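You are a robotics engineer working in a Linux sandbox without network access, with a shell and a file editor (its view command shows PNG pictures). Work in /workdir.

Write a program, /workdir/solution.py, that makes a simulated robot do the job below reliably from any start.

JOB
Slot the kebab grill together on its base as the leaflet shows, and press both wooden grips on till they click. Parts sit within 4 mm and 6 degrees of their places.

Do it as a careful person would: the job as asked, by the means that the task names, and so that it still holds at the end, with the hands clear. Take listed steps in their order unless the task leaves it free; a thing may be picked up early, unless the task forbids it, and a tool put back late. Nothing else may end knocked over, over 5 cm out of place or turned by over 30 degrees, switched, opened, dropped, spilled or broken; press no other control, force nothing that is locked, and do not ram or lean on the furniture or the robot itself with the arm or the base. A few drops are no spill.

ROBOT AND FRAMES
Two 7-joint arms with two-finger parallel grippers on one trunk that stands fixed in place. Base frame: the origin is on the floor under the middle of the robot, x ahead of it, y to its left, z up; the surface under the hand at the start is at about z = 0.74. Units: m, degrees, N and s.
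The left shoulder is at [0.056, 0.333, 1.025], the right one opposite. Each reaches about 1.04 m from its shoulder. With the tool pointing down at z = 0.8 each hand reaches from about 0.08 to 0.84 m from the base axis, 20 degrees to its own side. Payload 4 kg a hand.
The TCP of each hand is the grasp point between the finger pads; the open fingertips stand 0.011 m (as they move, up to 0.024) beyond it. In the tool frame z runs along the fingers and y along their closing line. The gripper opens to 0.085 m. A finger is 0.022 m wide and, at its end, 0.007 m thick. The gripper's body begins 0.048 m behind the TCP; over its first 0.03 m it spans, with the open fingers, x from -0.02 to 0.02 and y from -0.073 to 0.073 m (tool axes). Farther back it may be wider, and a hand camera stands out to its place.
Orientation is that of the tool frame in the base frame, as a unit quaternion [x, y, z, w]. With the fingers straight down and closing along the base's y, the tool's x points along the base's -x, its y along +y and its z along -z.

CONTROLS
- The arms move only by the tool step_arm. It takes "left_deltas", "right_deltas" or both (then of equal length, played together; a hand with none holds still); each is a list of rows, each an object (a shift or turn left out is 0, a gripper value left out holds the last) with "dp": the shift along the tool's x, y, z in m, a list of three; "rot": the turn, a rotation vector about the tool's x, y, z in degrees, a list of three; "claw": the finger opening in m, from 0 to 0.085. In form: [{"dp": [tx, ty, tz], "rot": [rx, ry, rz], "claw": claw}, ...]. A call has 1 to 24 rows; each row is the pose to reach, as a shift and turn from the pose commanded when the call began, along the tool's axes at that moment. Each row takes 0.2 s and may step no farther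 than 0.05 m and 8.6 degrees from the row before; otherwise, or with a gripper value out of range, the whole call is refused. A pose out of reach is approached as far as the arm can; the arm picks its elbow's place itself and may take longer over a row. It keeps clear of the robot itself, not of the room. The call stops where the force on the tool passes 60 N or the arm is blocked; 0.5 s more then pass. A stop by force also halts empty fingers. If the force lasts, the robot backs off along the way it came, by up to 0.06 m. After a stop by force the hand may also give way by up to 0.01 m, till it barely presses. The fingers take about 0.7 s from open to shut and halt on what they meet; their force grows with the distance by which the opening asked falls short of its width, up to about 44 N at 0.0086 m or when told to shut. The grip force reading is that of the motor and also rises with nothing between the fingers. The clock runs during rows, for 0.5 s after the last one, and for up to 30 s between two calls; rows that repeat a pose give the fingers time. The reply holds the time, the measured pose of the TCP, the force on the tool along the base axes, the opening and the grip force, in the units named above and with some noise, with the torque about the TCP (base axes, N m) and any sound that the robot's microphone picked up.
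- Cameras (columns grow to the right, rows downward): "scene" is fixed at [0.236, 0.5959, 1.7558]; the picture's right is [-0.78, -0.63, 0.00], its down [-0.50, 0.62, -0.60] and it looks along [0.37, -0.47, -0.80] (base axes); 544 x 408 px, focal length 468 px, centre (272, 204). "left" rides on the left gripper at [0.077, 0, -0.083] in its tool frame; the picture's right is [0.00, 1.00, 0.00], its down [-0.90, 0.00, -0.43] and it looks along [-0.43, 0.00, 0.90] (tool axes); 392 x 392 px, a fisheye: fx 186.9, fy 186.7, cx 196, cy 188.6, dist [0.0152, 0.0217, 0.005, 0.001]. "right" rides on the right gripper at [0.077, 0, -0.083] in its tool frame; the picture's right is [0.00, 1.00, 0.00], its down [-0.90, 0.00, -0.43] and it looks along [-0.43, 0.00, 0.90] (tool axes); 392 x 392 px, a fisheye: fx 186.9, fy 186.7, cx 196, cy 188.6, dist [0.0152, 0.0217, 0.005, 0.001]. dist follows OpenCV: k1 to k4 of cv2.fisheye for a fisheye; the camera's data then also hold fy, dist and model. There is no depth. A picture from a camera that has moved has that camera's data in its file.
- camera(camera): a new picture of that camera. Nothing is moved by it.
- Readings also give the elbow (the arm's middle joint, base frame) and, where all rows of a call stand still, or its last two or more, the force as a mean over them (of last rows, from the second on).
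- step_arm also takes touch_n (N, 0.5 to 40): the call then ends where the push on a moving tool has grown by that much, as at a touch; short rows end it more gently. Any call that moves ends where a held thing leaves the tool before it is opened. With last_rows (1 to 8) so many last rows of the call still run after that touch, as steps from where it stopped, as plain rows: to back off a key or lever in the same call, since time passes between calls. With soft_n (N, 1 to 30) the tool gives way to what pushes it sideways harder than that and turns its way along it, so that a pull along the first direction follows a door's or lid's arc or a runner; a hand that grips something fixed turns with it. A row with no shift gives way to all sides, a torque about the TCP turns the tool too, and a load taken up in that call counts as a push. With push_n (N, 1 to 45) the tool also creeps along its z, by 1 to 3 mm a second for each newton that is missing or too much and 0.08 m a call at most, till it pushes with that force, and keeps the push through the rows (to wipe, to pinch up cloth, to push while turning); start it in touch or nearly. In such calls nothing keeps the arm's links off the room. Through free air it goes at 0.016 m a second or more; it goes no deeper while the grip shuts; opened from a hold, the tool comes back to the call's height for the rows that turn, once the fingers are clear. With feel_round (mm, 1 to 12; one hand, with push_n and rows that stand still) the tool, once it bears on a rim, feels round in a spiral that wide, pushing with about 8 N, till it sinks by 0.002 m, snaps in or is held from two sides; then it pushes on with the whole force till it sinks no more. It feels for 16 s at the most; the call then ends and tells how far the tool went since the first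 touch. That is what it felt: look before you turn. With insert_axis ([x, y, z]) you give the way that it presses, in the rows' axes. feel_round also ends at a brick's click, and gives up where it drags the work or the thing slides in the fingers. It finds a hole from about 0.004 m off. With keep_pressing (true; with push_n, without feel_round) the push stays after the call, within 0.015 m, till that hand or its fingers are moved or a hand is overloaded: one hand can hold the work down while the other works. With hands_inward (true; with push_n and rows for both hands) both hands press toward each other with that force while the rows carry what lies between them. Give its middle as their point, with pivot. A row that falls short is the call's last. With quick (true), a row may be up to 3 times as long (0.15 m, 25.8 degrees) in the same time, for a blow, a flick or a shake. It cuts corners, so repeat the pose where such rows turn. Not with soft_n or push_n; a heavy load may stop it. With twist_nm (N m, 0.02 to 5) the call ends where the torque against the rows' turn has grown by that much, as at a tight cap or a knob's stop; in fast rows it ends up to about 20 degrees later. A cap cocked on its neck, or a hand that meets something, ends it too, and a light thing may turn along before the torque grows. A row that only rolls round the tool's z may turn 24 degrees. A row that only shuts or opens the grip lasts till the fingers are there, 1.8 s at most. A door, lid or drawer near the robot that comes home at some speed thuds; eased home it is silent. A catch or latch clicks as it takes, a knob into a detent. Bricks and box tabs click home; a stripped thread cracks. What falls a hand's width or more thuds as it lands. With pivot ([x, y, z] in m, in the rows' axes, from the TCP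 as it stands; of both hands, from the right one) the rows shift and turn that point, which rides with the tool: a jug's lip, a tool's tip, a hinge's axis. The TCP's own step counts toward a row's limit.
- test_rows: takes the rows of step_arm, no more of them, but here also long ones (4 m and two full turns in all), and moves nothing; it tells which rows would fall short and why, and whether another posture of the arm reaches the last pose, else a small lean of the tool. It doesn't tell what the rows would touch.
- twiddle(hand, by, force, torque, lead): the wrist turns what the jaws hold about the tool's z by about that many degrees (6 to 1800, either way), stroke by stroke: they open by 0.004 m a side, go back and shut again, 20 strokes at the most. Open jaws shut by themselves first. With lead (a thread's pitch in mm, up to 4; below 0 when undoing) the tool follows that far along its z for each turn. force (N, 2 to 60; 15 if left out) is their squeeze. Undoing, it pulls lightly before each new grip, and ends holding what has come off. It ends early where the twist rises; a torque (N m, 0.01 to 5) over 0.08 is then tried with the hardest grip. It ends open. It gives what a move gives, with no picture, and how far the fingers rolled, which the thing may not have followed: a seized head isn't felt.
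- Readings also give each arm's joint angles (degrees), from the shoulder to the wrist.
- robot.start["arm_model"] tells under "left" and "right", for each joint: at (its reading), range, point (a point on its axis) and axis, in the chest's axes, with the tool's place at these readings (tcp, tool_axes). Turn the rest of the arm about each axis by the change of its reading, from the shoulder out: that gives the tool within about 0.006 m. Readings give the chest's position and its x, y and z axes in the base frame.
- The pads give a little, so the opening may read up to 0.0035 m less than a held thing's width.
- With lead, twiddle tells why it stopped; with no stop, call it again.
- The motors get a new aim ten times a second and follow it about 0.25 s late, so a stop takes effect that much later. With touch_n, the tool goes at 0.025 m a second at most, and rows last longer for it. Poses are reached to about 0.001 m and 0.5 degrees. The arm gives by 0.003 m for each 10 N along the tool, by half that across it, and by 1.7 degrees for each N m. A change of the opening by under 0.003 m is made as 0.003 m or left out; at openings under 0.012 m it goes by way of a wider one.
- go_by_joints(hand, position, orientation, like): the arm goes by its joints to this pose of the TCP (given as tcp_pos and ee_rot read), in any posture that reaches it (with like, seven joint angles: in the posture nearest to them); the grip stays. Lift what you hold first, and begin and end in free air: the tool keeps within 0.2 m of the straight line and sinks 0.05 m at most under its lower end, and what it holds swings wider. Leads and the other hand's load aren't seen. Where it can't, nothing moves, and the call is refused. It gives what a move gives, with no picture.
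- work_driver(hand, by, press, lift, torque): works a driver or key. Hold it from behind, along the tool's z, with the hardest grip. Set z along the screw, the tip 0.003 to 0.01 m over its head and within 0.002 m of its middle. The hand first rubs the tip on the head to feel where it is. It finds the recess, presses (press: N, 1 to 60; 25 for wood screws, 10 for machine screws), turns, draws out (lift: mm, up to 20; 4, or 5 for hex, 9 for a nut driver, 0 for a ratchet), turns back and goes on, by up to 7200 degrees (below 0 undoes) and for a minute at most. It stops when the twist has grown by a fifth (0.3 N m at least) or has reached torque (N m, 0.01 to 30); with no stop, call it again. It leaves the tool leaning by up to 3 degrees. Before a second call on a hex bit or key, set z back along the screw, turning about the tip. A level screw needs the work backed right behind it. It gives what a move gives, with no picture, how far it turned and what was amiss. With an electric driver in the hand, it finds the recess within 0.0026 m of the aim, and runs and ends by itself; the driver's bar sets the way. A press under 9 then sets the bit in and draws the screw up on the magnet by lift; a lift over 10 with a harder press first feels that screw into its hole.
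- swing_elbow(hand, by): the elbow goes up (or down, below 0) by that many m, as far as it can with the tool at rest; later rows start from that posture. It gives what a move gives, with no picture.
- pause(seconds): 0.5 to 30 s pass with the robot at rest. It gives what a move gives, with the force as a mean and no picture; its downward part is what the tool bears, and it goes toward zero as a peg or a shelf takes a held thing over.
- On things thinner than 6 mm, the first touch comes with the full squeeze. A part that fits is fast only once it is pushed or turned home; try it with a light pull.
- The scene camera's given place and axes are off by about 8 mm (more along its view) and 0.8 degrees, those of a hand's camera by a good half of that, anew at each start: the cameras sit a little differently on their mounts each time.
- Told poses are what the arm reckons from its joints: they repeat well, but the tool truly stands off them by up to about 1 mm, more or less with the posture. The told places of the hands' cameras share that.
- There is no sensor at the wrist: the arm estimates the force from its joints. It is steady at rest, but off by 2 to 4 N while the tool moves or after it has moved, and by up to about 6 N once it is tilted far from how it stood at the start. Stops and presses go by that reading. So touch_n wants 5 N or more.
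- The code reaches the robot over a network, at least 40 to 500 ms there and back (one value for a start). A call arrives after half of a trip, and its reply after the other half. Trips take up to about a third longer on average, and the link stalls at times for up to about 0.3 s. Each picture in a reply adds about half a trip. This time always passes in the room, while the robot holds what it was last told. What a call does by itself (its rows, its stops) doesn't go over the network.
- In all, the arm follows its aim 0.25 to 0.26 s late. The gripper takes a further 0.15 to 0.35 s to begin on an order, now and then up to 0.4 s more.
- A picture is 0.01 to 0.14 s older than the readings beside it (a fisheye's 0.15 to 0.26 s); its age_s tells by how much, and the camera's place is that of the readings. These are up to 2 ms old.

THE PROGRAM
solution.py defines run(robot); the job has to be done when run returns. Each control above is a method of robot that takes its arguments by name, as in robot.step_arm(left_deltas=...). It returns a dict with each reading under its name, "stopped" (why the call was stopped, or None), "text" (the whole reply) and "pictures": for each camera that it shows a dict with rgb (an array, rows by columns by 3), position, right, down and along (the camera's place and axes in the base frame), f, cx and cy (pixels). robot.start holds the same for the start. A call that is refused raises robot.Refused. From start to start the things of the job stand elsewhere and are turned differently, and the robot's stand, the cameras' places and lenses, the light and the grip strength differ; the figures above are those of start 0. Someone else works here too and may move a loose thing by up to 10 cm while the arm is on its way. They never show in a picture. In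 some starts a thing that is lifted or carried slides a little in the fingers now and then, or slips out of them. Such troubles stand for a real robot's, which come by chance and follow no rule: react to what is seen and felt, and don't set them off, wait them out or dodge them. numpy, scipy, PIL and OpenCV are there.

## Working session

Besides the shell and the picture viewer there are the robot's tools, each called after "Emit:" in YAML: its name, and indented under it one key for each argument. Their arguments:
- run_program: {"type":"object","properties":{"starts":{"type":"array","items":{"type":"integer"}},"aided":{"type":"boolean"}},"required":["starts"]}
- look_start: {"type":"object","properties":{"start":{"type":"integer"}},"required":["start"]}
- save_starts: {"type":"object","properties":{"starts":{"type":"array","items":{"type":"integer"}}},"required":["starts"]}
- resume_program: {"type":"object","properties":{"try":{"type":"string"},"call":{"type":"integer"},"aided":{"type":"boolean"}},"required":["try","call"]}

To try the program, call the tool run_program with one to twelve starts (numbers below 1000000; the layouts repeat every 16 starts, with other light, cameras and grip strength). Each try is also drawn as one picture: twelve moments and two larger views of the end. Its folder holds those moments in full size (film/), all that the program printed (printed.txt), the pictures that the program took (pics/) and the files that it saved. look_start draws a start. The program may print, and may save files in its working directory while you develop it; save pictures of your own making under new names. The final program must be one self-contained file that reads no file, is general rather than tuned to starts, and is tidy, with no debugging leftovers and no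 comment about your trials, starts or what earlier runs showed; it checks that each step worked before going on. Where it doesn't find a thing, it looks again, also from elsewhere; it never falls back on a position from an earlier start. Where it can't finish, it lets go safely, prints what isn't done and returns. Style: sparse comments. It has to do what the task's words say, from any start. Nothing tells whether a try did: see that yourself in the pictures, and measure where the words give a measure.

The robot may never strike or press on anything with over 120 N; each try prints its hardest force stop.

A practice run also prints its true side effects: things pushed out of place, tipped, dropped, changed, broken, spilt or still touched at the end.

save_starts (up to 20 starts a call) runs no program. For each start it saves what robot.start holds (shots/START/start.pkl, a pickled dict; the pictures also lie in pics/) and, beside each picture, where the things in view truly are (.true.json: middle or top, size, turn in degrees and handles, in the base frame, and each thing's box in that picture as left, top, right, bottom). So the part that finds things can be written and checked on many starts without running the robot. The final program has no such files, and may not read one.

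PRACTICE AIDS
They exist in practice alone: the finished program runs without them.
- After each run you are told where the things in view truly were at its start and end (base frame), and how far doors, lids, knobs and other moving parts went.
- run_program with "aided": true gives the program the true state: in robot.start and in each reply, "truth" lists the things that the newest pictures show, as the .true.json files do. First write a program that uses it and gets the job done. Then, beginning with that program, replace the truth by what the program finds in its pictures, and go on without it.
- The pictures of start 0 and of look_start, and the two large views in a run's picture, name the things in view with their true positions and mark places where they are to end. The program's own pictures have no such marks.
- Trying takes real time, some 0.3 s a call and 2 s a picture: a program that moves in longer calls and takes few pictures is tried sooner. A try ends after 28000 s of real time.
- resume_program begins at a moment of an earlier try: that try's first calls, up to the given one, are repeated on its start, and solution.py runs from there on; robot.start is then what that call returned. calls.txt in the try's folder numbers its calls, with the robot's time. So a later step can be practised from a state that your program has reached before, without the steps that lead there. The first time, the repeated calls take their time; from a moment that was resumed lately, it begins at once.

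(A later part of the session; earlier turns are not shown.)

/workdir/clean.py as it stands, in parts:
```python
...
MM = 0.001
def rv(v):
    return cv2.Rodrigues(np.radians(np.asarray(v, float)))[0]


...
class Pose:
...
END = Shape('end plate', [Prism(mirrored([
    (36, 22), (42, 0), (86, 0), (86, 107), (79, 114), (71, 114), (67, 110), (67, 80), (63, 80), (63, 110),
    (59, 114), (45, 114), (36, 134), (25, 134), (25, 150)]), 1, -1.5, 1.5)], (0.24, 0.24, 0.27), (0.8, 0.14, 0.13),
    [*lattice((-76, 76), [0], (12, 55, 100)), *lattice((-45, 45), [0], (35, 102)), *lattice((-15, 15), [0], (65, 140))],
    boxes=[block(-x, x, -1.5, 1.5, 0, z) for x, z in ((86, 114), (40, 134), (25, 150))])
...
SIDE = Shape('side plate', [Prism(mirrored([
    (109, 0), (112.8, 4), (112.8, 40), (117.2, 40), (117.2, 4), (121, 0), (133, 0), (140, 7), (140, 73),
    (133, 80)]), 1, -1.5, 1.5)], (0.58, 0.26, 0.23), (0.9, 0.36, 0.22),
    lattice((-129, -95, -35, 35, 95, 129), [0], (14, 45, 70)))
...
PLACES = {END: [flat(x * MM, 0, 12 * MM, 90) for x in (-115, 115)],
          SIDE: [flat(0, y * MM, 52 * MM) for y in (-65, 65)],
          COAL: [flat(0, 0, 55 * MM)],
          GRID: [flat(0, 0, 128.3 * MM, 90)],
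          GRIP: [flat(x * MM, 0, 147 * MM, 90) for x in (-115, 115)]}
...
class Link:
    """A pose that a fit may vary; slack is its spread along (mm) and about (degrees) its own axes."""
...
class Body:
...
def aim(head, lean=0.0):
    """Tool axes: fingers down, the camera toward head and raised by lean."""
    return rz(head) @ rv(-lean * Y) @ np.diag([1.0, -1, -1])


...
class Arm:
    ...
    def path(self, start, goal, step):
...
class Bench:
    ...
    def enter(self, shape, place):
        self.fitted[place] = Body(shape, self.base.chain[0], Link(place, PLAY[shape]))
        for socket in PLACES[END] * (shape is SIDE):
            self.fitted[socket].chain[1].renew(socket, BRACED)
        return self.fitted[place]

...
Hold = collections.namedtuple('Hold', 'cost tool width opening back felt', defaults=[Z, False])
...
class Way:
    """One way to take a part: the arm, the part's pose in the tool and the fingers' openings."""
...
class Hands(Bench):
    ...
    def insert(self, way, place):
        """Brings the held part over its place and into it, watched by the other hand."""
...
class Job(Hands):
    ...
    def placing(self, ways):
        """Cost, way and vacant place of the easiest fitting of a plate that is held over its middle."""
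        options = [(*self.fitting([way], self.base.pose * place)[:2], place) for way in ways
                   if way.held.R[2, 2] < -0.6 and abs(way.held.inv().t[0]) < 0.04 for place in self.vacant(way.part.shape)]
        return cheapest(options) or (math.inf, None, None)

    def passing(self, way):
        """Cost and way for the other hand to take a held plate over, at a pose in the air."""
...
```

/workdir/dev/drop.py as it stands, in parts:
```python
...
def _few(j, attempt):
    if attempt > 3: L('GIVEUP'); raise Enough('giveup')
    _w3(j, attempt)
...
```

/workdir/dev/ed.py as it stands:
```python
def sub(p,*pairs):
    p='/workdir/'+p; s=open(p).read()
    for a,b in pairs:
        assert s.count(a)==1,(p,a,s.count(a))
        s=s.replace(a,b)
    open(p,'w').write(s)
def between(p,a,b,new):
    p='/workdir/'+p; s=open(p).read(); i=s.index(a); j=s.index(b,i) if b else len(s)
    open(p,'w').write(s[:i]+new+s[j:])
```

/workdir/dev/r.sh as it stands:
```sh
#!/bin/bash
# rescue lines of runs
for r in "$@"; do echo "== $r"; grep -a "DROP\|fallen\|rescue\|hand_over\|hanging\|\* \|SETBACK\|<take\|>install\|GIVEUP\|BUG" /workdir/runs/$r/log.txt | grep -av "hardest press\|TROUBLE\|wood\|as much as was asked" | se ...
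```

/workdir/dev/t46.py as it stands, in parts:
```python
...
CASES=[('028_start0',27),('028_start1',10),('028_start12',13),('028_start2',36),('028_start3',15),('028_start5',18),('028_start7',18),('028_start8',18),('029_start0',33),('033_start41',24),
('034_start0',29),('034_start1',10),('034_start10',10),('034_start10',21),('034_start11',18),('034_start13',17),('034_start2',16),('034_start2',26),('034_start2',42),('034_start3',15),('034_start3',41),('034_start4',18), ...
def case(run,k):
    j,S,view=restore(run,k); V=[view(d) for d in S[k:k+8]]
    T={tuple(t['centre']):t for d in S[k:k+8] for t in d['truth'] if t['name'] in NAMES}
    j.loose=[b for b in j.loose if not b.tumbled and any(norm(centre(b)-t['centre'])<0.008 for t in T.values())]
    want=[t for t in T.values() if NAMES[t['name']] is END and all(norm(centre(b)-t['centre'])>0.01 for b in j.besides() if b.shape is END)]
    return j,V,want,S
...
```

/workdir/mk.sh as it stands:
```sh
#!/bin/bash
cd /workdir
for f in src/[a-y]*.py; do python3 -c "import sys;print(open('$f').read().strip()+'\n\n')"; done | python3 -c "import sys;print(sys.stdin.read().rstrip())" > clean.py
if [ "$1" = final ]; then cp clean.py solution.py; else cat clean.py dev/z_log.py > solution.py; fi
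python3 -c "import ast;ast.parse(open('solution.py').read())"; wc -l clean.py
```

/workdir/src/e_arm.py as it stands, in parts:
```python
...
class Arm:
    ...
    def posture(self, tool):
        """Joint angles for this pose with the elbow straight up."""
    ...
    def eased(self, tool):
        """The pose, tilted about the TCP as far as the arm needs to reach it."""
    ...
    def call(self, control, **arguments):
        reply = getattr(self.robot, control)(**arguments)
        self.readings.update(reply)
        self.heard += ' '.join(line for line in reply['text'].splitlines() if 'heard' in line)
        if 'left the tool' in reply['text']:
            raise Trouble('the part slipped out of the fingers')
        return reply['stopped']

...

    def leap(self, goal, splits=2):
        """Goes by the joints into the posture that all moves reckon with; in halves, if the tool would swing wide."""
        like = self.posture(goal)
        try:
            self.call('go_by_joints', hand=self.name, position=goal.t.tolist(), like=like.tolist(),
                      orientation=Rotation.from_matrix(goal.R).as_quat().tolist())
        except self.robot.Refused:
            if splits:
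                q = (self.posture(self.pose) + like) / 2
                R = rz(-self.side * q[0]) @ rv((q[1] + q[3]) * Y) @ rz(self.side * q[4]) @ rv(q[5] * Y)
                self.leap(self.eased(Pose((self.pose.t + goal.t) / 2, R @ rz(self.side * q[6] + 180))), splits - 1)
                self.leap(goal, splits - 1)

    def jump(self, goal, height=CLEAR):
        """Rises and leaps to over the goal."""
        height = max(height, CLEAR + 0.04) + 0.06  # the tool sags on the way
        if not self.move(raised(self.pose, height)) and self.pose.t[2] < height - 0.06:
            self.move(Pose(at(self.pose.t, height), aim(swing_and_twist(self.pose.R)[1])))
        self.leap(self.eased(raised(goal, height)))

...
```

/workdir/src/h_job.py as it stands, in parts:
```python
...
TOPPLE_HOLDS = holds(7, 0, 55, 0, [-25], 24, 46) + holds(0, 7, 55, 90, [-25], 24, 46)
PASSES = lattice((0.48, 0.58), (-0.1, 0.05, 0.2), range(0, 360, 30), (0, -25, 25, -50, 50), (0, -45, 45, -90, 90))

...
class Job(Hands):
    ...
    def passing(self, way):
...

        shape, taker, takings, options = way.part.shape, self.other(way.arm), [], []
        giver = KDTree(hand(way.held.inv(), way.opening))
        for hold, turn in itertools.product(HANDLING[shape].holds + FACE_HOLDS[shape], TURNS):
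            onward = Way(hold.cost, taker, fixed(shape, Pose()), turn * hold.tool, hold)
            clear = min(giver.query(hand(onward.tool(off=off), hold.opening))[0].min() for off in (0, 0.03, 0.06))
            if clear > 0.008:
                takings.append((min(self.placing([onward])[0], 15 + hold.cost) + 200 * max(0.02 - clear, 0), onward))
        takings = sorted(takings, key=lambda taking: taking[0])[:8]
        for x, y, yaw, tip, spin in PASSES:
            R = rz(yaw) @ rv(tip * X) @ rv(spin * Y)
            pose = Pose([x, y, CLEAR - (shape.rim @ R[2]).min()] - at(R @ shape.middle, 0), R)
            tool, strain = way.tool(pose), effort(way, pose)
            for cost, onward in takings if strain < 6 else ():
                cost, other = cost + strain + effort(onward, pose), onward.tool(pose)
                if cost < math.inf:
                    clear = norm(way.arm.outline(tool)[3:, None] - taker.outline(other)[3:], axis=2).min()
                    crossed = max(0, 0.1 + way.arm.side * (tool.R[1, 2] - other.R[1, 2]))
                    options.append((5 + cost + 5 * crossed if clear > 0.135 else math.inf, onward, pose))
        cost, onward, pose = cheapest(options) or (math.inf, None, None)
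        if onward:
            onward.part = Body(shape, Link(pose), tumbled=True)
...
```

```bash
cd /workdir; W=230 dev/r.sh 050_start101 050_start102 050_start103 050_start108 050_start109 050_start111
```

```text
== 050_start101
 182.2 <take left end [0.646 0.391 0.827] y90 w3 lean0 c0.0 gap 0.0027 force 20.7 span 0.613 [ -6. 46. -0. 68. 1. 67. -84.]
 182.2 >install left end [0.646 0.391 0.827] y90 w3 lean0 c0.0 P[-0.115 0. 0.012] y90
 186.3 * left [0.6311 0.3042 1.0645] F [ 0.6 0.4 -0.6] gap 0.018 ['heard: thud'] [ 1. 38. -3. 50. 2. 92. -74.]
 189.3 DROP end plate [0.631 0.3037 1.0642]
 189.3 SETBACK Trouble('dropped on purpose') END, [0.6, 0.328, 0.812], -6.0, 18)
 300.8 fallen end plate ('end [0.601 0.329 0.811] y84', '0.73', True, 'err [ 1. 0.8 -0.6] t18/18')
 300.8 >rescue left end [0.601 0.329 0.811] y84 w3 lean47 c8.0
 361.8 <take left end [0.6 0.329 0.813] y84 w3 lean48 c8.0 gap 0.0027 force 20.7 span 0.523 [36. 51. 3. 91. 53. 63. 20.]
 361.8 >hand_over left end [0.6 0.329 0.813] y84 w3 lean112 c8.0 right end [0.58 0.05 1.004] y-83 w3 lean63 c0.0
 368.7 * REFUSED go_by_joints left it found no way there; nothing moved [0.5757 0.254 1.1672] [35. 29. 1. 65. 47. 96. 56.] [0.561 0.115 1.167] [ -8. 41. 0. 68. -70. 104. -14.]
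 368.7 * REFUSED go_by_joints left it found no way there; nothing moved [0.5757 0.254 1.1672] [35. 29. 1. 65. 47. 96. 56.] [0.568 0.185 1.167] [ 9. 44. 0. 20. -15. 125. 16.]
 371.9 * REFUSED go_by_joints left it found no way there; nothing moved [0.5708 0.2192 1.1673] [ 26. 39. 16. 30. 8. 117. 43.] [0.568 0.185 1.167] [ 9. 44. 0. 20. -15. 125. 16.]
 371.9 * REFUSED go_by_joints left it found no way there; nothing moved [0.5708 0.2192 1.1673] [ 26. 39. 16. 30. 8. 117. 43.] [0.561 0.115 1.167] [ -8. 41. 0. 68. -70. 104. -14.]
 371.9 * REFUSED go_by_joints left it found no way there; nothing moved [0.5708 0.2192 1.1673] [ 26. 39. 16. 30. 8. 117. 43.] [0.566 0.167 1.167] [ 3. 47. 0. 20. -32. 126. 3.]
 371.9 * REFUSED go_by_joints left it found no way there; nothing moved [0.5708 0.2192 1.1673] [ 26. 39. 16. 30. 8. 117. 43.] [0.561 0.115 1.167] [ -8. 41. 0. 68. -70. 104. -14.]
 394.1 hanging #20 slid [ 4.4 0.2 -3.7] [ -0.7 -42.8 0.2] 0.75 err [-2.8 -0.2 1. ] t50/50
 394.1 <hand_over left end [0.6 0.329 0.813] y84 w3 lean72 c8.0 cpu 1
 394.1 SETBACK Trouble('the end plate cannot be brought into a fitting hold') END, [0.536, 0.036, 1.031], 149.0, 50)
 412.2 * REFUSED go_by_joints left it found no way there; nothing moved [0.5612 0.1151 1.1362] [ -8. 43. 1. 71. -69. 103. -9.] [0.585 0.254 1.136] [34. 30. 0. 69. 47. 92. 52.]
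 412.2 * REFUSED go_by_joints left it found no way there; nothing moved [0.5612 0.1151 1.1362] [ -8. 43. 1. 71. -69. 103. -9.] [0.573 0.184 1.136] [ 9. 47. 0. 20. -14. 125. 16.]
 416.3 * REFUSED go_by_joints left it found no way there; nothing moved [0.5675 0.1497 1.136 ] [ -9. 55. -42. 27. -14. 118. -14.] [0.573 0.184 1.136] [ 9. 47. 0. 20. -14. 125. 16.]
 416.3 * REFUSED go_by_joints left it found no way there; nothing moved [0.5675 0.1497 1.136 ] [ -9. 55. -42. 27. -14. 118. -14.] [0.585 0.254 1.136] [34. 30. 0. 69. 47. 92. 52.]
 416.3 * REFUSED go_by_joints left it found no way there; nothing moved [0.5675 0.1497 1.136 ] [ -9. 55. -42. 27. -14. 118. -14.] [0.576 0.202 1.136] [ 15. 46. 0. 20. 2. 125. 26.]
 416.3 * REFUSED go_by_joints left it found no way there; nothing moved [0.5675 0.1497 1.136 ] [ -9. 55. -42. 27. -14. 118. -14.] [0.585 0.254 1.136] [34. 30. 0. 69. 47. 92. 52.]
 546.9 fallen end plate ('end [0.609 0.311 0.868] y79', '0.77', True, 'err [-0.4 2.3 1.9] t34/34')
 605.6 <take left end [0.61 0.309 0.866] y79 w3 lean34 c0.0 gap 0.0032 force 21.1 span 0.481 [-26. 33. -10. 100. -40. 45. -39.]
 605.6 >install left end [0.61 0.309 0.866] y79 w3 lean34 c0.0 P[-0.115 0. 0.012] y90
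 624.9 hanging #32 slid [-1.3 0.2 -4.7] [ 0.3 0.5 -0. ] 0.67 err [0.3 1.8 1.7] t1/1
 628.0 hanging #34 slid [ 4. 1.3 -2.5] [-0.5 -0.2 -0.6] 0.84 err [-3.3 1. -0.6] t0/1
== 050_start102
 160.3 <take none 0 gap 0.0461
 218.8 <take none 0 gap 0.0403
 305.5 <take left base[0.679 0.12 0.759] y90 w3 lean0 c0.0 gap 0.0032 force 21.8 span 0.580 [23. 52. 0. 77. -0. 51. 67.]
 346.3 <take left end [0.747 0.44 0.828] y90 w3 lean20 c2.9 gap 0.0029 force 21.8 span 0.704 [ 3. 63. 12. 34. 9. 83. -88.]
 346.3 >install left end [0.747 0.44 0.828] y90 w3 lean20 c2.9 P[-0.115 0. 0.012] y90
 351.7 * left [0.707 0.2993 1.064 ] F [ 1.3 -0.1 -0.1] gap 0.018 ['heard: thud'] [ 11. 48. 4. 32. 11. 96. -67.]
 354.5 DROP end plate [0.707 0.2991 1.0642]
 354.5 SETBACK Trouble('dropped on purpose') END, [0.722, 0.191, 0.77], 178.0, 96)
 458.9 fallen end plate ('end [0.722 0.191 0.771] y-162', '0.85', True, 'err [0.5 0.3 0.8] t96/96')
 458.9 fallen charcoal plate ('char[ 0.563 -0.247 0.761] y100', '0.99', False, 'err [-1.8 0.5 0.2] t0/0')
 458.9 >rescue left end [0.722 0.191 0.771] y-162 w3 lean7 c3.4
 511.6 <take left end [0.722 0.191 0.772] y-162 w3 lean6 c3.4 gap 0.0029 force 22.0 span 0.661 [ 13. 60. 2. 52. 3. 72. -29.]
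 511.6 >hand_over left end [0.722 0.191 0.772] y-162 w3 lean6 c3.4 right end [ 0.48 -0.1 1.005] y150 w3 lean0 c0.0
 534.8 hanging #31 slid [1.5 0.8 3.3] [-1. 3. 0.4] 0.80 err [0.6 2.9 0.6] t1/1
 544.5 <hand_over right end [ 0.482 -0.095 1.005] y153 w3 lean1 c0.0 cpu 1
 544.5 >install right end [ 0.482 -0.095 1.005] y153 w3 lean1 c0.0 P[-0.115 0. 0.012] y90
 566.5 hanging #33 slid [-1.8 0.3 1.5] [-0.1 0.2 -0.1] 0.88 err [0.7 0.2 1.7] t0/1
== 050_start103
 191.6 <take left end [0.597 0.24 0.827] y90 w3 lean0 c0.0 gap 0.0027 force 21.1 span 0.572 [ 10. 40. 2. 79. -2. 61. -98.]
 191.6 >install left end [0.597 0.24 0.827] y90 w3 lean0 c0.0 P[0.115 0. 0.012] y90
 196.2 * left [0.604 0.1787 1.0647] F [-0.6 0.2 -1.5] gap 0.0181 ['heard: thud'] [ 14. 36. -4. 52. 2. 92. -81.]
 199.4 DROP end plate [0.6038 0.1785 1.0642]
 199.4 SETBACK Trouble('dropped on purpose') END, [0.662, 0.164, 0.749], 173.0, 95)
 319.7 fallen end plate ('end [0.664 0.163 0.75 ] y-109', '0.94', True, 'err [ 1.5 -0.5 0.7] t95/95')
 319.7 >rescue left end [0.664 0.163 0.75 ] y-109 w3 lean6 c2.5
 379.2 <take left end [0.665 0.17 0.755] y-111 w3 lean10 c2.5 gap 0.0032 force 20.9 span 0.657 [ 9. 62. 1. 54. -4. 74. -76.]
 379.2 >hand_over left end [0.665 0.17 0.755] y-111 w3 lean10 c2.5 right end [ 0.48 -0.1 1.005] y180 w3 lean0 c0.0
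 403.4 hanging #20 slid [ 8. -0.1 0.3] [-0.7 6.6 -0.6] 0.88 err [ 1.5 1.4 -0.4] t2/1
 414.9 <hand_over right end [ 0.472 -0.105 1.005] y-173 w3 lean1 c0.0 cpu 1
 414.9 >install right end [ 0.472 -0.105 1.005] y-173 w3 lean1 c0.0 P[-0.115 0. 0.012] y90
 445.4 hanging #22 slid [1.5 0.3 0.7] [-0. 0.3 -0.2] 0.86 err [-0.2 1.3 -0.1] t0/0
== 050_start108
 167.7 <take none 1 gap 0.0239
 186.8 <take none 1 gap 0.0239
 212.1 <take left end [0.647 0.289 0.827] y90 w3 lean0 c0.0 gap 0.0027 force 27.6 span 0.613 [ 4. 46. 0. 68. -1. 67. 87.]
 212.1 >install left end [0.647 0.289 0.827] y90 w3 lean0 c0.0 P[-0.115 0. 0.012] y90
 217.2 * left [0.5835 0.1584 1.0658] F [-0.8 1.4 -2. ] gap 0.0181 ['heard: thud, thud'] [18. 34. 1. 56. -1. 90. 66.]
 220.1 DROP end plate [0.5835 0.1584 1.0655]
 220.1 SETBACK Trouble('dropped on purpose') END, [0.665, 0.132, 0.759], 87.0, 101)
 323.1 fallen end plate ('end [0.664 0.132 0.76 ] y-33', '0.88', True, 'err [-0.9 0.1 1.1] t101/101')
 323.1 >rescue left end [0.664 0.132 0.76 ] y-33 w3 lean14 c2.4
 376.8 <take left end [0.665 0.131 0.76 ] y-33 w3 lean13 c2.4 gap 0.0032 force 27.6 span 0.632 [23. 57. 6. 62. 9. 65. 9.]
 376.8 >hand_over left end [0.665 0.131 0.76 ] y-33 w3 lean13 c2.4 right end [ 0.48 -0.1 1.005] y-30 w3 lean0 c0.0
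 398.3 hanging #23 slid [-0.1 -0.2 0. ] [ -1.3 -10.9 0.4] 0.81 err [ 0.2 -0.3 -0.1] t2/2
 398.3 <hand_over left end [0.665 0.131 0.76 ] y-33 w3 lean11 c2.4 cpu 1
 398.3 >hand_over left end [0.665 0.131 0.76 ] y-33 w3 lean11 c2.4 right end [ 0.48 -0.1 1.005] y-30 w3 lean0 c0.0
 420.4 hanging #25 slid [0.3 0.1 0.8] [ 0.3 -0.1 -0.1] 0.84 err [ 0.1 0.3 -0.1] t0/0
 430.7 <hand_over right end [ 0.48 -0.1 1.006] y-30 w3 lean0 c0.0 cpu 1
 430.7 >install right end [ 0.48 -0.1 1.006] y-30 w3 lean0 c0.0 P[-0.115 0. 0.012] y90
 462.8 hanging #27 slid [ 1. -0. 0.5] [0.2 0.2 0. ] 0.85 err [ 0.3 -1. 1.7] t0/0
== 050_start109
 160.3 <take none 0 gap 0.0461
 234.6 <take left base[0.715 0.041 0.759] y177 w3 lean0 c0.0 gap 0.0029 force 26.8 span 0.582 [28. 52. -2. 76. 2. 52. 62.]
 280.8 <take left end [0.746 0.341 0.827] y90 w3 lean0 c2.2 gap 0.0029 force 27.0 span 0.709 [ -1. 63. 1. 31. -1. 87. -88.]
 280.8 >install left end [0.746 0.341 0.827] y90 w3 lean0 c2.2 P[0.115 0. 0.012] y90
 289.2 DROP end plate [0.653 0.2298 1.0638]
 289.2 SETBACK Trouble('dropped on purpose') END, [0.704, 0.238, 0.816], -3.0, 132)
 394.6 fallen end plate ('end [0.705 0.24 0.815] y-72', '0.81', True, 'err [ 0.8 1.8 -0.6] t132/132')
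 394.6 >rescue left end [0.705 0.24 0.815] y-72 w3 lean65 c2.1
 453.6 <take left end [0.703 0.241 0.817] y-72 w3 lean65 c2.1 gap 0.0029 force 27.1 span 0.673 [35. 74. 1. 48. 59. 91. 26.]
 453.6 >hand_over left end [0.703 0.241 0.817] y-72 w3 lean65 c2.1 right end [ 0.48 -0.1 1.004] y23 w3 lean63 c0.0
 458.4 * REFUSED go_by_joints left it found no way there; nothing moved [0.6869 0.2139 1.1474] [ 36. 59. 5. 25. 61. 109. 60.] [ 0.475 -0.062 1.147] [ 12. 45. 0. 100. -100. 102. 91.]
 458.4 * REFUSED go_by_joints left it found no way there; nothing moved [0.6869 0.2139 1.1474] [ 36. 59. 5. 25. 61. 109. 60.] [0.581 0.076 1.147] [ 12. 48. 0. 20. -30. 117. 64.]
 464.9 * REFUSED go_by_joints left it found no way there; nothing moved [0.5814 0.0757 1.1475] [ 12. 48. -3. 20. -28. 117. 63.] [ 0.475 -0.062 1.147] [ 12. 45. 0. 100. -100. 102. 91.]
 467.6 * REFUSED go_by_joints left it found no way there; nothing moved [0.5286 0.0063 1.1467] [ 7. 56. -3. 38. -66. 117. 66.] [ 0.475 -0.062 1.147] [ 12. 45. 0. 100. -100. 102. 91.]
 485.9 hanging #27 slid [-3.4 0.1 -0.5] [ 0.1 -1.1 -0.2] 0.82 err [-0.2 -1.5 1.7] t64/64
 498.4 <hand_over right end [ 0.481 -0.1 1.006] y22 w3 lean64 c0.0 cpu 1
 498.4 >install right end [ 0.481 -0.1 1.006] y22 w3 lean64 c0.0 P[0.115 0. 0.012] y90
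 508.4 * REFUSED go_by_joints right it found no way there; nothing moved [ 0.4855 -0.1535 1.1254] [ -12. 26. -0. 90. -58. 94. -117.] [0.505 0.048 1.124] [ 40. 43. 0. 29. -0. 108. 47.]
 513.6 * REFUSED go_by_joints right it found no way there; nothing moved [ 0.4955 -0.0529 1.1247] [ 15. 37. -2. 49. -30. 107. -41.] [0.505 0.048 1.124] [ 40. 43. 0. 29. -0. 108. 47.]
 534.0 hanging #29 slid [1.5 0.3 0.5] [ 0.3 0.5 -0.1] 0.90 err [-1. -1. 0.7] t1/1
== 050_start111
 162.7 <take none 0 gap 0.046
 234.2 <take left base[0.658 0.042 0.758] y172 w3 lean1 c0.0 gap 0.0027 force 26.8 span 0.518 [ 30. 45. 3. 92. -2. 42. -108.]
 273.3 <take left end [0.697 0.341 0.828] y90 w3 lean40 c2.0 gap 0.0027 force 26.7 span 0.673 [ 22. 62. 16. 48. 26. 82. -110.]
 273.3 >install left end [0.697 0.341 0.828] y90 w3 lean40 c2.0 P[-0.115 0. 0.012] y90
 280.6 DROP end plate [0.6964 0.3332 1.0183]
 280.6 SETBACK Trouble('dropped on purpose') END, [0.696, 0.342, 0.827], 0.0, 0)
 390.5 fallen end plate ('end [0.699 0.344 0.827] y90', '0.91', False, 'err [2.7 1.9 0.2] t0/1')
 423.1 <take left end [0.633 0.341 0.828] y90 w3 lean0 c0.0 gap 0.0027 force 26.8 span 0.597 [ 0. 43. 1. 72. -0. 64. -89.]
 423.1 >install left end [0.633 0.341 0.828] y90 w3 lean0 c0.0 P[0.115 0. 0.012] y90
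```

```bash
cd /workdir && sed -n 1,40p dev/t46.py; cat > dev/t50.py <<'E'
# how complete is passing() for face holds that have swung
import sys; sys.path.insert(0,'/workdir/dev')
from t46 import *
import time
j,V,want,S=case(*CASES[0])
for shape,spots in ((END,[(0,140,0),(76,100,45),(76,70,90),(76,40,90),(70,12,135),(0,32,180)]),(SIDE,[(0,70,0),(100,70,0),(132,68,45),(132,40,90),(60,10,180)]))[int(sys.argv[1]):][:1]:
  if shape is SIDE:
    for p in PLACES[END]: j.enter(END,p)
  for x,z,out in spots:
    s='%s %s:'%(shape.name,(x,z,out)); t0=time.time()
    for turn in (-90,-60,-30,0,30,60,90):
      for yaw in (0,180):
        tool=Pose(MM*np.array([x,0,z]),rv((out+turn)*Y)@aim(yaw)); h=Hold(0,tool,3*MM,24*MM,-tool.R[:,2])
        w=Way(0,j.arms[0],Body(shape,Link(Pose()),tumbled=True),tool,h)
        s+=' %4.0f'%min(j.placing([w])[0],j.passing(w)[0])
      s+=' |'
    print(s,'%.0fs'%((time.time()-t0)/14),flush=True)
E
(OMP_NUM_THREADS=1 python3 dev/t50.py 1 > /tmp/b.txt &) ; OMP_NUM_THREADS=1 python3 dev/t50.py 0; sleep 20; cat /tmp/b.txt
```

```text
# benchmark of the fallen END search
import sys; sys.path.insert(0,'/workdir/dev')
from t23 import *
np.set_printoptions(legacy='1.25')
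CASES=[('028_start0',27),('028_start1',10),('028_start12',13),('028_start2',36),('028_start3',15),('028_start5',18),('028_start7',18),('028_start8',18),('029_start0',33),('033_start41',24),
('034_start0',29),('034_start1',10),('034_start10',10),('034_start10',21),('034_start11',18),('034_start13',17),('034_start2',16),('034_start2',26),('034_start2',42),('034_start3',15),('034_start3',41),('034_start4',18),('034_start5',10),('034_start6',21),('034_start7',18),('034_start7',30),('034_start8',18),('019_start10',10),('019_start20',18),('019_start22',21)]
def case(run,k):
    j,S,view=restore(run,k); V=[view(d) for d in S[k:k+8]]
    T={tuple(t['centre']):t for d in S[k:k+8] for t in d['truth'] if t['name'] in NAMES}
    j.loose=[b for b in j.loose if not b.tumbled and any(norm(centre(b)-t['centre'])<0.008 for t in T.values())]
    want=[t for t in T.values() if NAMES[t['name']] is END and all(norm(centre(b)-t['centre'])>0.01 for b in j.besides() if b.shape is END)]
    return j,V,want,S
if __name__=='__main__':
  for run,k in (eval(sys.argv[2]) if len(sys.argv)>2 else CASES)[int(sys.argv[1])::2]:
    try: j,V,want,S=case(run,k)
    except Exception as e: print(run,k,'ERR',repr(e)); continue
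    if not want: print(run,k,'nothing'); continue
    t0=time.time(); p=j.find_fallen(END,V,around(np.array(want[0]['centre'])+[-0.04,0.04,0],0.18))
    e=p and min(norm(centre(p)-t['centre']) for t in want)*1e3
    print(run,k,[(t['centre'],t['tilt']) for t in want],'->',p and ('%.1f'%e,round(p.pose.tilt),round(p.rating,2),round(p.score,2),p.tumbled),'OK' if p and e<4 else 'MISS','%.0fs'%(time.time()-t0),flush=True)
end plate (0, 140, 0):  inf  inf |   29   29 |    3    3 |  inf  inf |    3    3 |   29  inf |  inf  inf | 1s
end plate (76, 100, 45):   23   25 |   23   23 |   25   25 |   12   12 |   11   12 |   11   12 |   12   12 | 1s
end plate (76, 70, 90):   26   24 |   12   25 |   12  inf |  inf  inf |  inf  inf |  inf  inf |  inf  inf | 1s
end plate (76, 40, 90):  inf   26 |   11  inf |   12   12 |  inf  inf |  inf  inf |  inf  inf |  inf  inf | 1s
end plate (70, 12, 135):   11   12 |   13  inf |  inf  inf |  inf  inf |  inf  inf |   15   13 |   12   12 | 1s
end plate (0, 32, 180):   10   10 |   11   11 |   12   13 |  inf  inf |   13   12 |   11   11 |   10   10 | 1s
side plate (0, 70, 0):   25   25 |   25   25 |    0    0 |    0    0 |    0    0 |   25   25 |   25   25 | 2s
side plate (100, 70, 0):   26  inf |   24   24 |   25   25 |   10   25 |    9   13 |    9  inf |    9    9 | 2s
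side plate (132, 68, 45):   24   25 |   10   25 |   10   11 |    9    9 |    9    9 |   10    9 |   10   10 | 1s
side plate (132, 40, 90):   12  inf |    9   11 |    8    8 |    8    7 |    8    8 |    9    9 |    9    9 | 2s
```

```bash
cd /workdir && python3 - <<'E'
import sys; sys.path.insert(0,'dev')
from ed import *
between('src/e_arm.py',"    def leap(self","    def jump(",'''    def leap(self, goal, splits=2):
        """Goes by the joints into the posture that all moves reckon with; in halves, if the tool would swing wide."""
        try:
            self.call('go_by_joints', hand=self.name, position=goal.t.tolist(), like=self.posture(goal).tolist(),
                      orientation=Rotation.from_matrix(goal.R).as_quat().tolist())
        except self.robot.Refused:
            if splits:
                poses = self.path(self.pose, goal, 0.02)
                self.leap(self.eased(poses[len(poses) // 2]), splits - 1)
                self.leap(goal, splits - 1)

''')
sub('src/h_job.py',
("range(0, 360, 30), (0, -25, 25, -50, 50), (0, -45, 45, -90, 90))","range(0, 360, 30), range(-75, 76, 25), range(-135, 181, 45))"),
("""        takings = sorted(takings, key=lambda taking: taking[0])[:8]
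""","""        takings.sort(key=lambda taking: taking[0])
"""),
("for cost, onward in takings if strain < 6 else ():","for cost, onward in takings[:8] + takings[8::16] if strain < 6 else ():"))
E
./mk.sh; (OMP_NUM_THREADS=1 python3 dev/t50.py 1 > /tmp/b.txt &) ; OMP_NUM_THREADS=1 python3 dev/t50.py 0; sleep 30; cat /tmp/b.txt
```

```text
1844 clean.py
end plate (0, 140, 0):   23   23 |   25   25 |    3    3 |   24   24 |    3    3 |   25   25 |   23   23 | 3s
end plate (76, 100, 45):   23   24 |   23   23 |   11   25 |   11   11 |   10   12 |   10   12 |   11   11 | 3s
end plate (76, 70, 90):   11   24 |   11   25 |   11   11 |   10   12 |   10   10 |   11   11 |   11   11 | 3s
end plate (76, 40, 90):   11   25 |   10   11 |   11   11 |   11   11 |   11   11 |   11   11 |   11   11 | 3s
end plate (70, 12, 135):   11   11 |   11   11 |   10   10 |   10   11 |   11   11 |   11   11 |   11   11 | 2s
end plate (0, 32, 180):   10   10 |   10   10 |   10   10 |   10   10 |   10   10 |   10   10 |   10   10 | 3s
side plate (0, 70, 0):   23   24 |   24   25 |    0    0 |    0    0 |    0    0 |   25   24 |   24   23 | 4s
side plate (100, 70, 0):   25   28 |   24   24 |   24   24 |   10   24 |    8   10 |    8   25 |    8    8 | 3s
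side plate (132, 68, 45):   24   25 |   10   24 |    9   10 |    8    8 |    8    8 |    9    9 |    9    9 | 3s
side plate (132, 40, 90):   11   25 |    9   10 |    8    8 |    8    7 |    8    8 |    9    9 |    9    9 | 3s
side plate (60, 10, 180):    8    8 |    9    9 |    9    9 |    9    9 |    9    9 |    8    8 |   25   11 | 4s
```

```bash
cd /workdir && sed -i 's/if attempt > 3: L(/if attempt > 4: L(/' dev/drop.py && python3 dev/drop.py "{'end plate':1,'side plate':1}" 3 8
```

```text
1844 clean.py
```

Emit:
run_program:
  starts: [101,112,114,115,118,120,122,125,126,127]
  aided: true

```text
start 101: the program ran to its end; ended at 875 s after 493 calls; force stops 0; side effects: none; picture: runs/051_start101/film.png
truly, at the start (base frame, m): grill base middle [0.58, 0.068, 0.758], turned 85.0 degrees; grill end plate middle [0.582, 0.39, 0.827], turned 0.0 degrees; grill end plate middle [0.646, 0.39, 0.827], turned 0.0 degrees; grill side plate middle [0.454, 0.39, 0.792], turned -90.0 degrees; grill side plate middle [0.518, 0.39, 0.792], turned -90.0 degrees; charcoal plate middle [0.434, -0.257, 0.761], turned -97.0 degrees; wire grid middle [0.673, -0.372, 0.759], turned 5.0 degrees; wooden grip middle [0.376, 0.199, 0.751], turned -132.0 degrees; wooden grip middle [0.43, 0.107, 0.751], turned -167.0 degrees
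truly, at the end (base frame, m): grill base middle [0.58, 0.068, 0.758], turned 85.0 degrees; grill end plate middle [0.591, 0.183, 0.827], turned -95.0 degrees; grill end plate middle [0.569, -0.046, 0.827], turned -95.0 degrees; grill side plate middle [0.454, 0.393, 0.792], turned -90.0 degrees; grill side plate middle [0.643, 0.063, 0.832], turned -95.0 degrees; charcoal plate middle [0.434, -0.257, 0.761], turned -97.0 degrees; wire grid middle [0.673, -0.372, 0.759], turned 5.0 degrees; wooden grip middle [0.376, 0.199, 0.751], turned -132.0 degrees; wooden grip middle [0.43, 0.107, 0.751], turned -167.0 degrees
Setback: dropped on purpose
Setback: dropped on purpose

start 112: the program ran to its end; ended at 1435 s after 695 calls; force stops 0; side effects: none; picture: runs/051_start112/film.png
truly, at the start (base frame, m): grill base middle [0.721, 0.007, 0.758], turned 177.0 degrees; grill end plate middle [0.682, 0.34, 0.827], turned 0.0 degrees; grill end plate middle [0.746, 0.34, 0.827], turned 0.0 degrees; grill side plate middle [0.554, 0.34, 0.792], turned -90.0 degrees; grill side plate middle [0.618, 0.34, 0.792], turned -90.0 degrees; charcoal plate middle [0.571, -0.324, 0.761], turned 73.0 degrees; wire grid middle [0.78, -0.256, 0.759], turned 90.0 degrees; wooden grip middle [0.494, 0.004, 0.751], turned 159.0 degrees; wooden grip middle [0.505, -0.113, 0.751], turned 96.0 degrees
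truly, at the end (base frame, m): grill base middle [0.615, 0.027, 0.758], turned 177.0 degrees; grill end plate middle [0.73, 0.021, 0.827], turned 177.0 degrees; grill end plate middle [0.5, 0.032, 0.827], turned -3.0 degrees; grill side plate middle [0.554, 0.339, 0.792], turned -90.0 degrees; grill side plate middle [0.619, 0.091, 0.832], turned -3.0 degrees; charcoal plate middle [0.571, -0.324, 0.761], turned 73.0 degrees; wire grid middle [0.78, -0.256, 0.759], turned 90.0 degrees; wooden grip middle [0.701, 0.176, 0.751], turned 89.0 degrees; wooden grip middle [0.625, -0.151, 0.751], turned -30.0 degrees
Setback: dropped on purpose
Setback: dropped on purpose
Setback: the part slipped out of the fingers

start 114: the program ran to its end; ended at 945 s after 571 calls; force stops 0; side effects: none; picture: runs/051_start114/film.png
truly, at the start (base frame, m): grill base middle [0.663, -0.05, 0.758], turned -96.0 degrees; grill end plate middle [0.682, 0.29, 0.827], turned 0.0 degrees; grill end plate middle [0.746, 0.29, 0.827], turned 0.0 degrees; grill side plate middle [0.554, 0.29, 0.792], turned -90.0 degrees; grill side plate middle [0.618, 0.29, 0.792], turned -90.0 degrees; charcoal plate middle [0.528, -0.351, 0.761], turned -98.0 degrees; wire grid middle [0.735, -0.42, 0.759], turned -74.0 degrees; wooden grip middle [0.822, -0.063, 0.751], turned 139.0 degrees; wooden grip middle [0.516, -0.154, 0.751], turned -3.0 degrees
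truly, at the end (base frame, m): grill base middle [0.663, -0.05, 0.758], turned -96.0 degrees; grill end plate middle [0.675, 0.064, 0.827], turned -96.0 degrees; grill end plate middle [0.651, -0.165, 0.827], turned -96.0 degrees; grill side plate middle [0.554, 0.293, 0.792], turned -90.0 degrees; grill side plate middle [0.599, -0.043, 0.832], turned -96.0 degrees; charcoal plate middle [0.528, -0.351, 0.761], turned -98.0 degrees; wire grid middle [0.735, -0.42, 0.759], turned -74.0 degrees; wooden grip middle [0.651, -0.274, 0.751], turned 150.0 degrees; wooden grip middle [0.525, -0.05, 0.751], turned -30.0 degrees
Setback: dropped on purpose
Setback: dropped on purpose

start 115: the program ran to its end; ended at 1241 s after 595 calls; force stops 0; side effects: none; picture: runs/051_start115/film.png
truly, at the start (base frame, m): grill base middle [0.719, -0.021, 0.758], turned -90.0 degrees; grill end plate middle [0.682, 0.29, 0.827], turned 0.0 degrees; grill end plate middle [0.746, 0.29, 0.827], turned 0.0 degrees; grill side plate middle [0.554, 0.29, 0.792], turned -90.0 degrees; grill side plate middle [0.618, 0.29, 0.792], turned -90.0 degrees; charcoal plate middle [0.53, -0.312, 0.761], turned -83.0 degrees; wire grid middle [0.747, -0.417, 0.759], turned 116.0 degrees; wooden grip middle [0.484, 0.25, 0.751], turned -13.0 degrees; wooden grip middle [0.563, -0.066, 0.751], turned 47.0 degrees
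truly, at the end (base frame, m): grill base middle [0.664, -0.025, 0.758], turned -90.0 degrees; grill end plate middle [0.663, 0.09, 0.827], turned -90.0 degrees; grill end plate middle [0.662, -0.14, 0.827], turned -90.0 degrees; grill side plate middle [0.554, 0.29, 0.792], turned -90.0 degrees; grill side plate middle [0.727, -0.025, 0.832], turned -90.0 degrees; charcoal plate middle [0.53, -0.312, 0.761], turned -83.0 degrees; wire grid middle [0.747, -0.417, 0.759], turned 116.0 degrees; wooden grip middle [0.484, 0.25, 0.751], turned -13.0 degrees; wooden grip middle [0.673, -0.249, 0.751], turned -90.0 degrees
Setback: dropped on purpose
Setback: the part slipped out of the fingers
Setback: dropped on purpose

start 118: the program ran to its end; ended at 1526 s after 781 calls; force stops 0; side effects: none; picture: runs/051_start118/film.png
truly, at the start (base frame, m): grill base middle [0.68, 0.12, 0.758], turned -90.0 degrees; grill end plate middle [0.682, 0.44, 0.827], turned 0.0 degrees; grill end plate middle [0.746, 0.44, 0.827], turned 0.0 degrees; grill side plate middle [0.554, 0.44, 0.792], turned -90.0 degrees; grill side plate middle [0.618, 0.44, 0.792], turned -90.0 degrees; charcoal plate middle [0.559, -0.173, 0.761], turned -79.0 degrees; wire grid middle [0.797, -0.159, 0.759], turned 91.0 degrees; wooden grip middle [0.487, 0.285, 0.751], turned -138.0 degrees; wooden grip middle [0.52, 0.187, 0.751], turned 143.0 degrees
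truly, at the end (base frame, m): grill base middle [0.626, 0.114, 0.758], turned -90.0 degrees; grill end plate middle [0.625, 0.227, 0.827], turned -90.0 degrees; grill end plate middle [0.625, 0.001, 0.827], turned -90.0 degrees; grill side plate middle [0.554, 0.481, 0.792], turned -90.0 degrees; grill side plate middle [0.605, 0.312, 0.741], turned -176.0 degrees; charcoal plate middle [0.559, -0.173, 0.761], turned -79.0 degrees; wire grid middle [0.797, -0.159, 0.759], turned 91.0 degrees; wooden grip middle [0.455, 0.356, 0.751], turned 121.0 degrees; wooden grip middle [0.65, -0.099, 0.751], turned -180.0 degrees
Setback: dropped on purpose
Setback: dropped on purpose
Setback: the side plate hangs askew in the fingers
Setback: the part slipped out of the fingers
Setback: the part slipped out of the fingers

start 120: the program ran to its end; ended at 1208 s after 631 calls; force stops 0; side effects: mangal end1 was dropped, not set down; mangal side0 was dropped, not set down; picture: runs/051_start120/film.png
truly, at the start (base frame, m): grill base middle [0.567, 0.119, 0.758], turned 172.0 degrees; grill end plate middle [0.582, 0.39, 0.827], turned 0.0 degrees; grill end plate middle [0.646, 0.39, 0.827], turned 0.0 degrees; grill side plate middle [0.454, 0.39, 0.792], turned -90.0 degrees; grill side plate middle [0.518, 0.39, 0.792], turned -90.0 degrees; charcoal plate middle [0.427, -0.238, 0.761], turned -81.0 degrees; wire grid middle [0.669, -0.271, 0.759], turned -77.0 degrees; wooden grip middle [0.628, -0.082, 0.751], turned 145.0 degrees; wooden grip middle [0.484, -0.061, 0.751], turned -124.0 degrees
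truly, at the end (base frame, m): grill base middle [0.567, 0.119, 0.758], turned 172.0 degrees; grill end plate middle [0.679, 0.104, 0.827], turned -8.0 degrees; grill end plate middle [0.453, 0.135, 0.827], turned -8.0 degrees; grill side plate middle [0.592, -0.237, 0.749], turned -28.0 degrees; grill side plate middle [0.518, 0.39, 0.792], turned -90.0 degrees; charcoal plate middle [0.427, -0.239, 0.761], turned -81.0 degrees; wire grid middle [0.665, -0.304, 0.759], turned -71.0 degrees; wooden grip middle [0.628, -0.082, 0.751], turned 145.0 degrees; wooden grip middle [0.484, -0.061, 0.751], turned -124.0 degrees
Setback: dropped on purpose
Setback: the part slipped out of the fingers
Setback: dropped on purpose
Setback: the part slipped out of the fingers
Setback: the side plate hangs askew in the fingers

start 122: the program ran to its end; ended at 820 s after 470 calls; force stops 0; side effects: none; picture: runs/051_start122/film.png
truly, at the start (base frame, m): grill base middle [0.529, 0.021, 0.758], turned 89.0 degrees; grill end plate middle [0.582, 0.34, 0.827], turned 0.0 degrees; grill end plate middle [0.646, 0.34, 0.827], turned 0.0 degrees; grill side plate middle [0.454, 0.34, 0.792], turned -90.0 degrees; grill side plate middle [0.518, 0.34, 0.792], turned -90.0 degrees; charcoal plate middle [0.447, -0.333, 0.761], turned -87.0 degrees; wire grid middle [0.626, -0.338, 0.759], turned 90.0 degrees; wooden grip middle [0.379, 0.073, 0.751], turned -45.0 degrees; wooden grip middle [0.705, 0.111, 0.751], turned -129.0 degrees
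truly, at the end (base frame, m): grill base middle [0.529, 0.021, 0.758], turned 89.0 degrees; grill end plate middle [0.532, 0.136, 0.827], turned -91.0 degrees; grill end plate middle [0.527, -0.094, 0.827], turned -91.0 degrees; grill side plate middle [0.594, 0.02, 0.832], turned -91.0 degrees; grill side plate middle [0.519, 0.34, 0.792], turned -90.0 degrees; charcoal plate middle [0.447, -0.333, 0.761], turned -87.0 degrees; wire grid middle [0.626, -0.338, 0.759], turned 90.0 degrees; wooden grip middle [0.379, 0.073, 0.751], turned -45.0 degrees; wooden grip middle [0.704, 0.111, 0.751], turned -129.0 degrees
Setback: dropped on purpose
Setback: dropped on purpose

start 125: the program ran to its end; ended at 902 s after 469 calls; force stops 0; side effects: back wire brush was pushed out of place; picture: runs/051_start125/film.png
truly, at the start (base frame, m): grill base middle [0.716, 0.04, 0.758], turned -3.0 degrees; grill end plate middle [0.682, 0.34, 0.827], turned 0.0 degrees; grill end plate middle [0.746, 0.34, 0.827], turned 0.0 degrees; grill side plate middle [0.554, 0.34, 0.792], turned -90.0 degrees; grill side plate middle [0.618, 0.34, 0.792], turned -90.0 degrees; charcoal plate middle [0.53, -0.298, 0.761], turned -82.0 degrees; wire grid middle [0.759, -0.303, 0.759], turned 96.0 degrees; wooden grip middle [0.508, 0.178, 0.751], turned -180.0 degrees; wooden grip middle [0.511, -0.101, 0.751], turned 35.0 degrees
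truly, at the end (base frame, m): grill base middle [0.62, 0.043, 0.758], turned -2.0 degrees; grill end plate middle [0.505, 0.048, 0.827], turned 178.0 degrees; grill end plate middle [1.024, 0.392, 0.76], turned -10.0 degrees; grill side plate middle [0.554, 0.34, 0.792], turned -90.0 degrees; grill side plate middle [0.618, 0.34, 0.792], turned -90.0 degrees; charcoal plate middle [0.53, -0.298, 0.761], turned -82.0 degrees; wire grid middle [0.759, -0.303, 0.759], turned 96.0 degrees; wooden grip middle [0.626, -0.125, 0.751], turned 90.0 degrees; wooden grip middle [0.511, -0.101, 0.751], turned 35.0 degrees
Setback: dropped on purpose
Setback: the end plate is not to be seen
Setback: the end plate is not to be seen
Setback: the end plate is not to be seen
Setback: the end plate is not to be seen

start 126: the program ran to its end; ended at 730 s after 446 calls; force stops 0; side effects: none; picture: runs/051_start126/film.png
truly, at the start (base frame, m): grill base middle [0.611, 0.047, 0.758], turned -85.0 degrees; grill end plate middle [0.582, 0.39, 0.827], turned 0.0 degrees; grill end plate middle [0.646, 0.39, 0.827], turned 0.0 degrees; grill side plate middle [0.454, 0.39, 0.792], turned -90.0 degrees; grill side plate middle [0.518, 0.39, 0.792], turned -90.0 degrees; charcoal plate middle [0.427, -0.275, 0.761], turned -103.0 degrees; wire grid middle [0.663, -0.25, 0.759], turned -94.0 degrees; wooden grip middle [0.449, -0.033, 0.751], turned -152.0 degrees; wooden grip middle [0.4, 0.156, 0.751], turned -62.0 degrees
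truly, at the end (base frame, m): grill base middle [0.611, 0.047, 0.758], turned -85.0 degrees; grill end plate middle [0.62, -0.068, 0.827], turned -85.0 degrees; grill end plate middle [0.601, 0.161, 0.827], turned -85.0 degrees; grill side plate middle [0.675, 0.052, 0.832], turned 95.0 degrees; grill side plate middle [0.518, 0.379, 0.792], turned -90.0 degrees; charcoal plate middle [0.427, -0.275, 0.761], turned -103.0 degrees; wire grid middle [0.663, -0.25, 0.759], turned -94.0 degrees; wooden grip middle [0.449, -0.033, 0.751], turned -152.0 degrees; wooden grip middle [0.4, 0.156, 0.751], turned -62.0 degrees
Setback: dropped on purpose
Setback: dropped on purpose

start 127: the program ran to its end; ended at 1292 s after 683 calls; force stops 0; side effects: none; picture: runs/051_start127/film.png
truly, at the start (base frame, m): grill base middle [0.657, 0.042, 0.758], turned -8.0 degrees; grill end plate middle [0.632, 0.34, 0.827], turned 0.0 degrees; grill end plate middle [0.696, 0.34, 0.827], turned 0.0 degrees; grill side plate middle [0.504, 0.34, 0.792], turned -90.0 degrees; grill side plate middle [0.568, 0.34, 0.792], turned -90.0 degrees; charcoal plate middle [0.487, -0.307, 0.761], turned -96.0 degrees; wire grid middle [0.679, -0.207, 0.759], turned -80.0 degrees; wooden grip middle [0.431, 0.076, 0.751], turned 164.0 degrees; wooden grip middle [0.46, -0.108, 0.751], turned 180.0 degrees
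truly, at the end (base frame, m): grill base middle [0.603, 0.066, 0.758], turned -9.0 degrees; grill end plate middle [0.489, 0.085, 0.827], turned 171.0 degrees; grill end plate middle [0.716, 0.048, 0.827], turned 171.0 degrees; grill side plate middle [0.593, 0.004, 0.832], turned 171.0 degrees; grill side plate middle [0.568, 0.34, 0.792], turned -90.0 degrees; charcoal plate middle [0.487, -0.307, 0.761], turned -96.0 degrees; wire grid middle [0.679, -0.207, 0.759], turned -80.0 degrees; wooden grip middle [0.523, -0.1, 0.751], turned 150.0 degrees; wooden grip middle [0.46, -0.108, 0.751], turned 180.0 degrees
Setback: dropped on purpose
Setback: the part slipped out of the fingers
Setback: dropped on purpose
```

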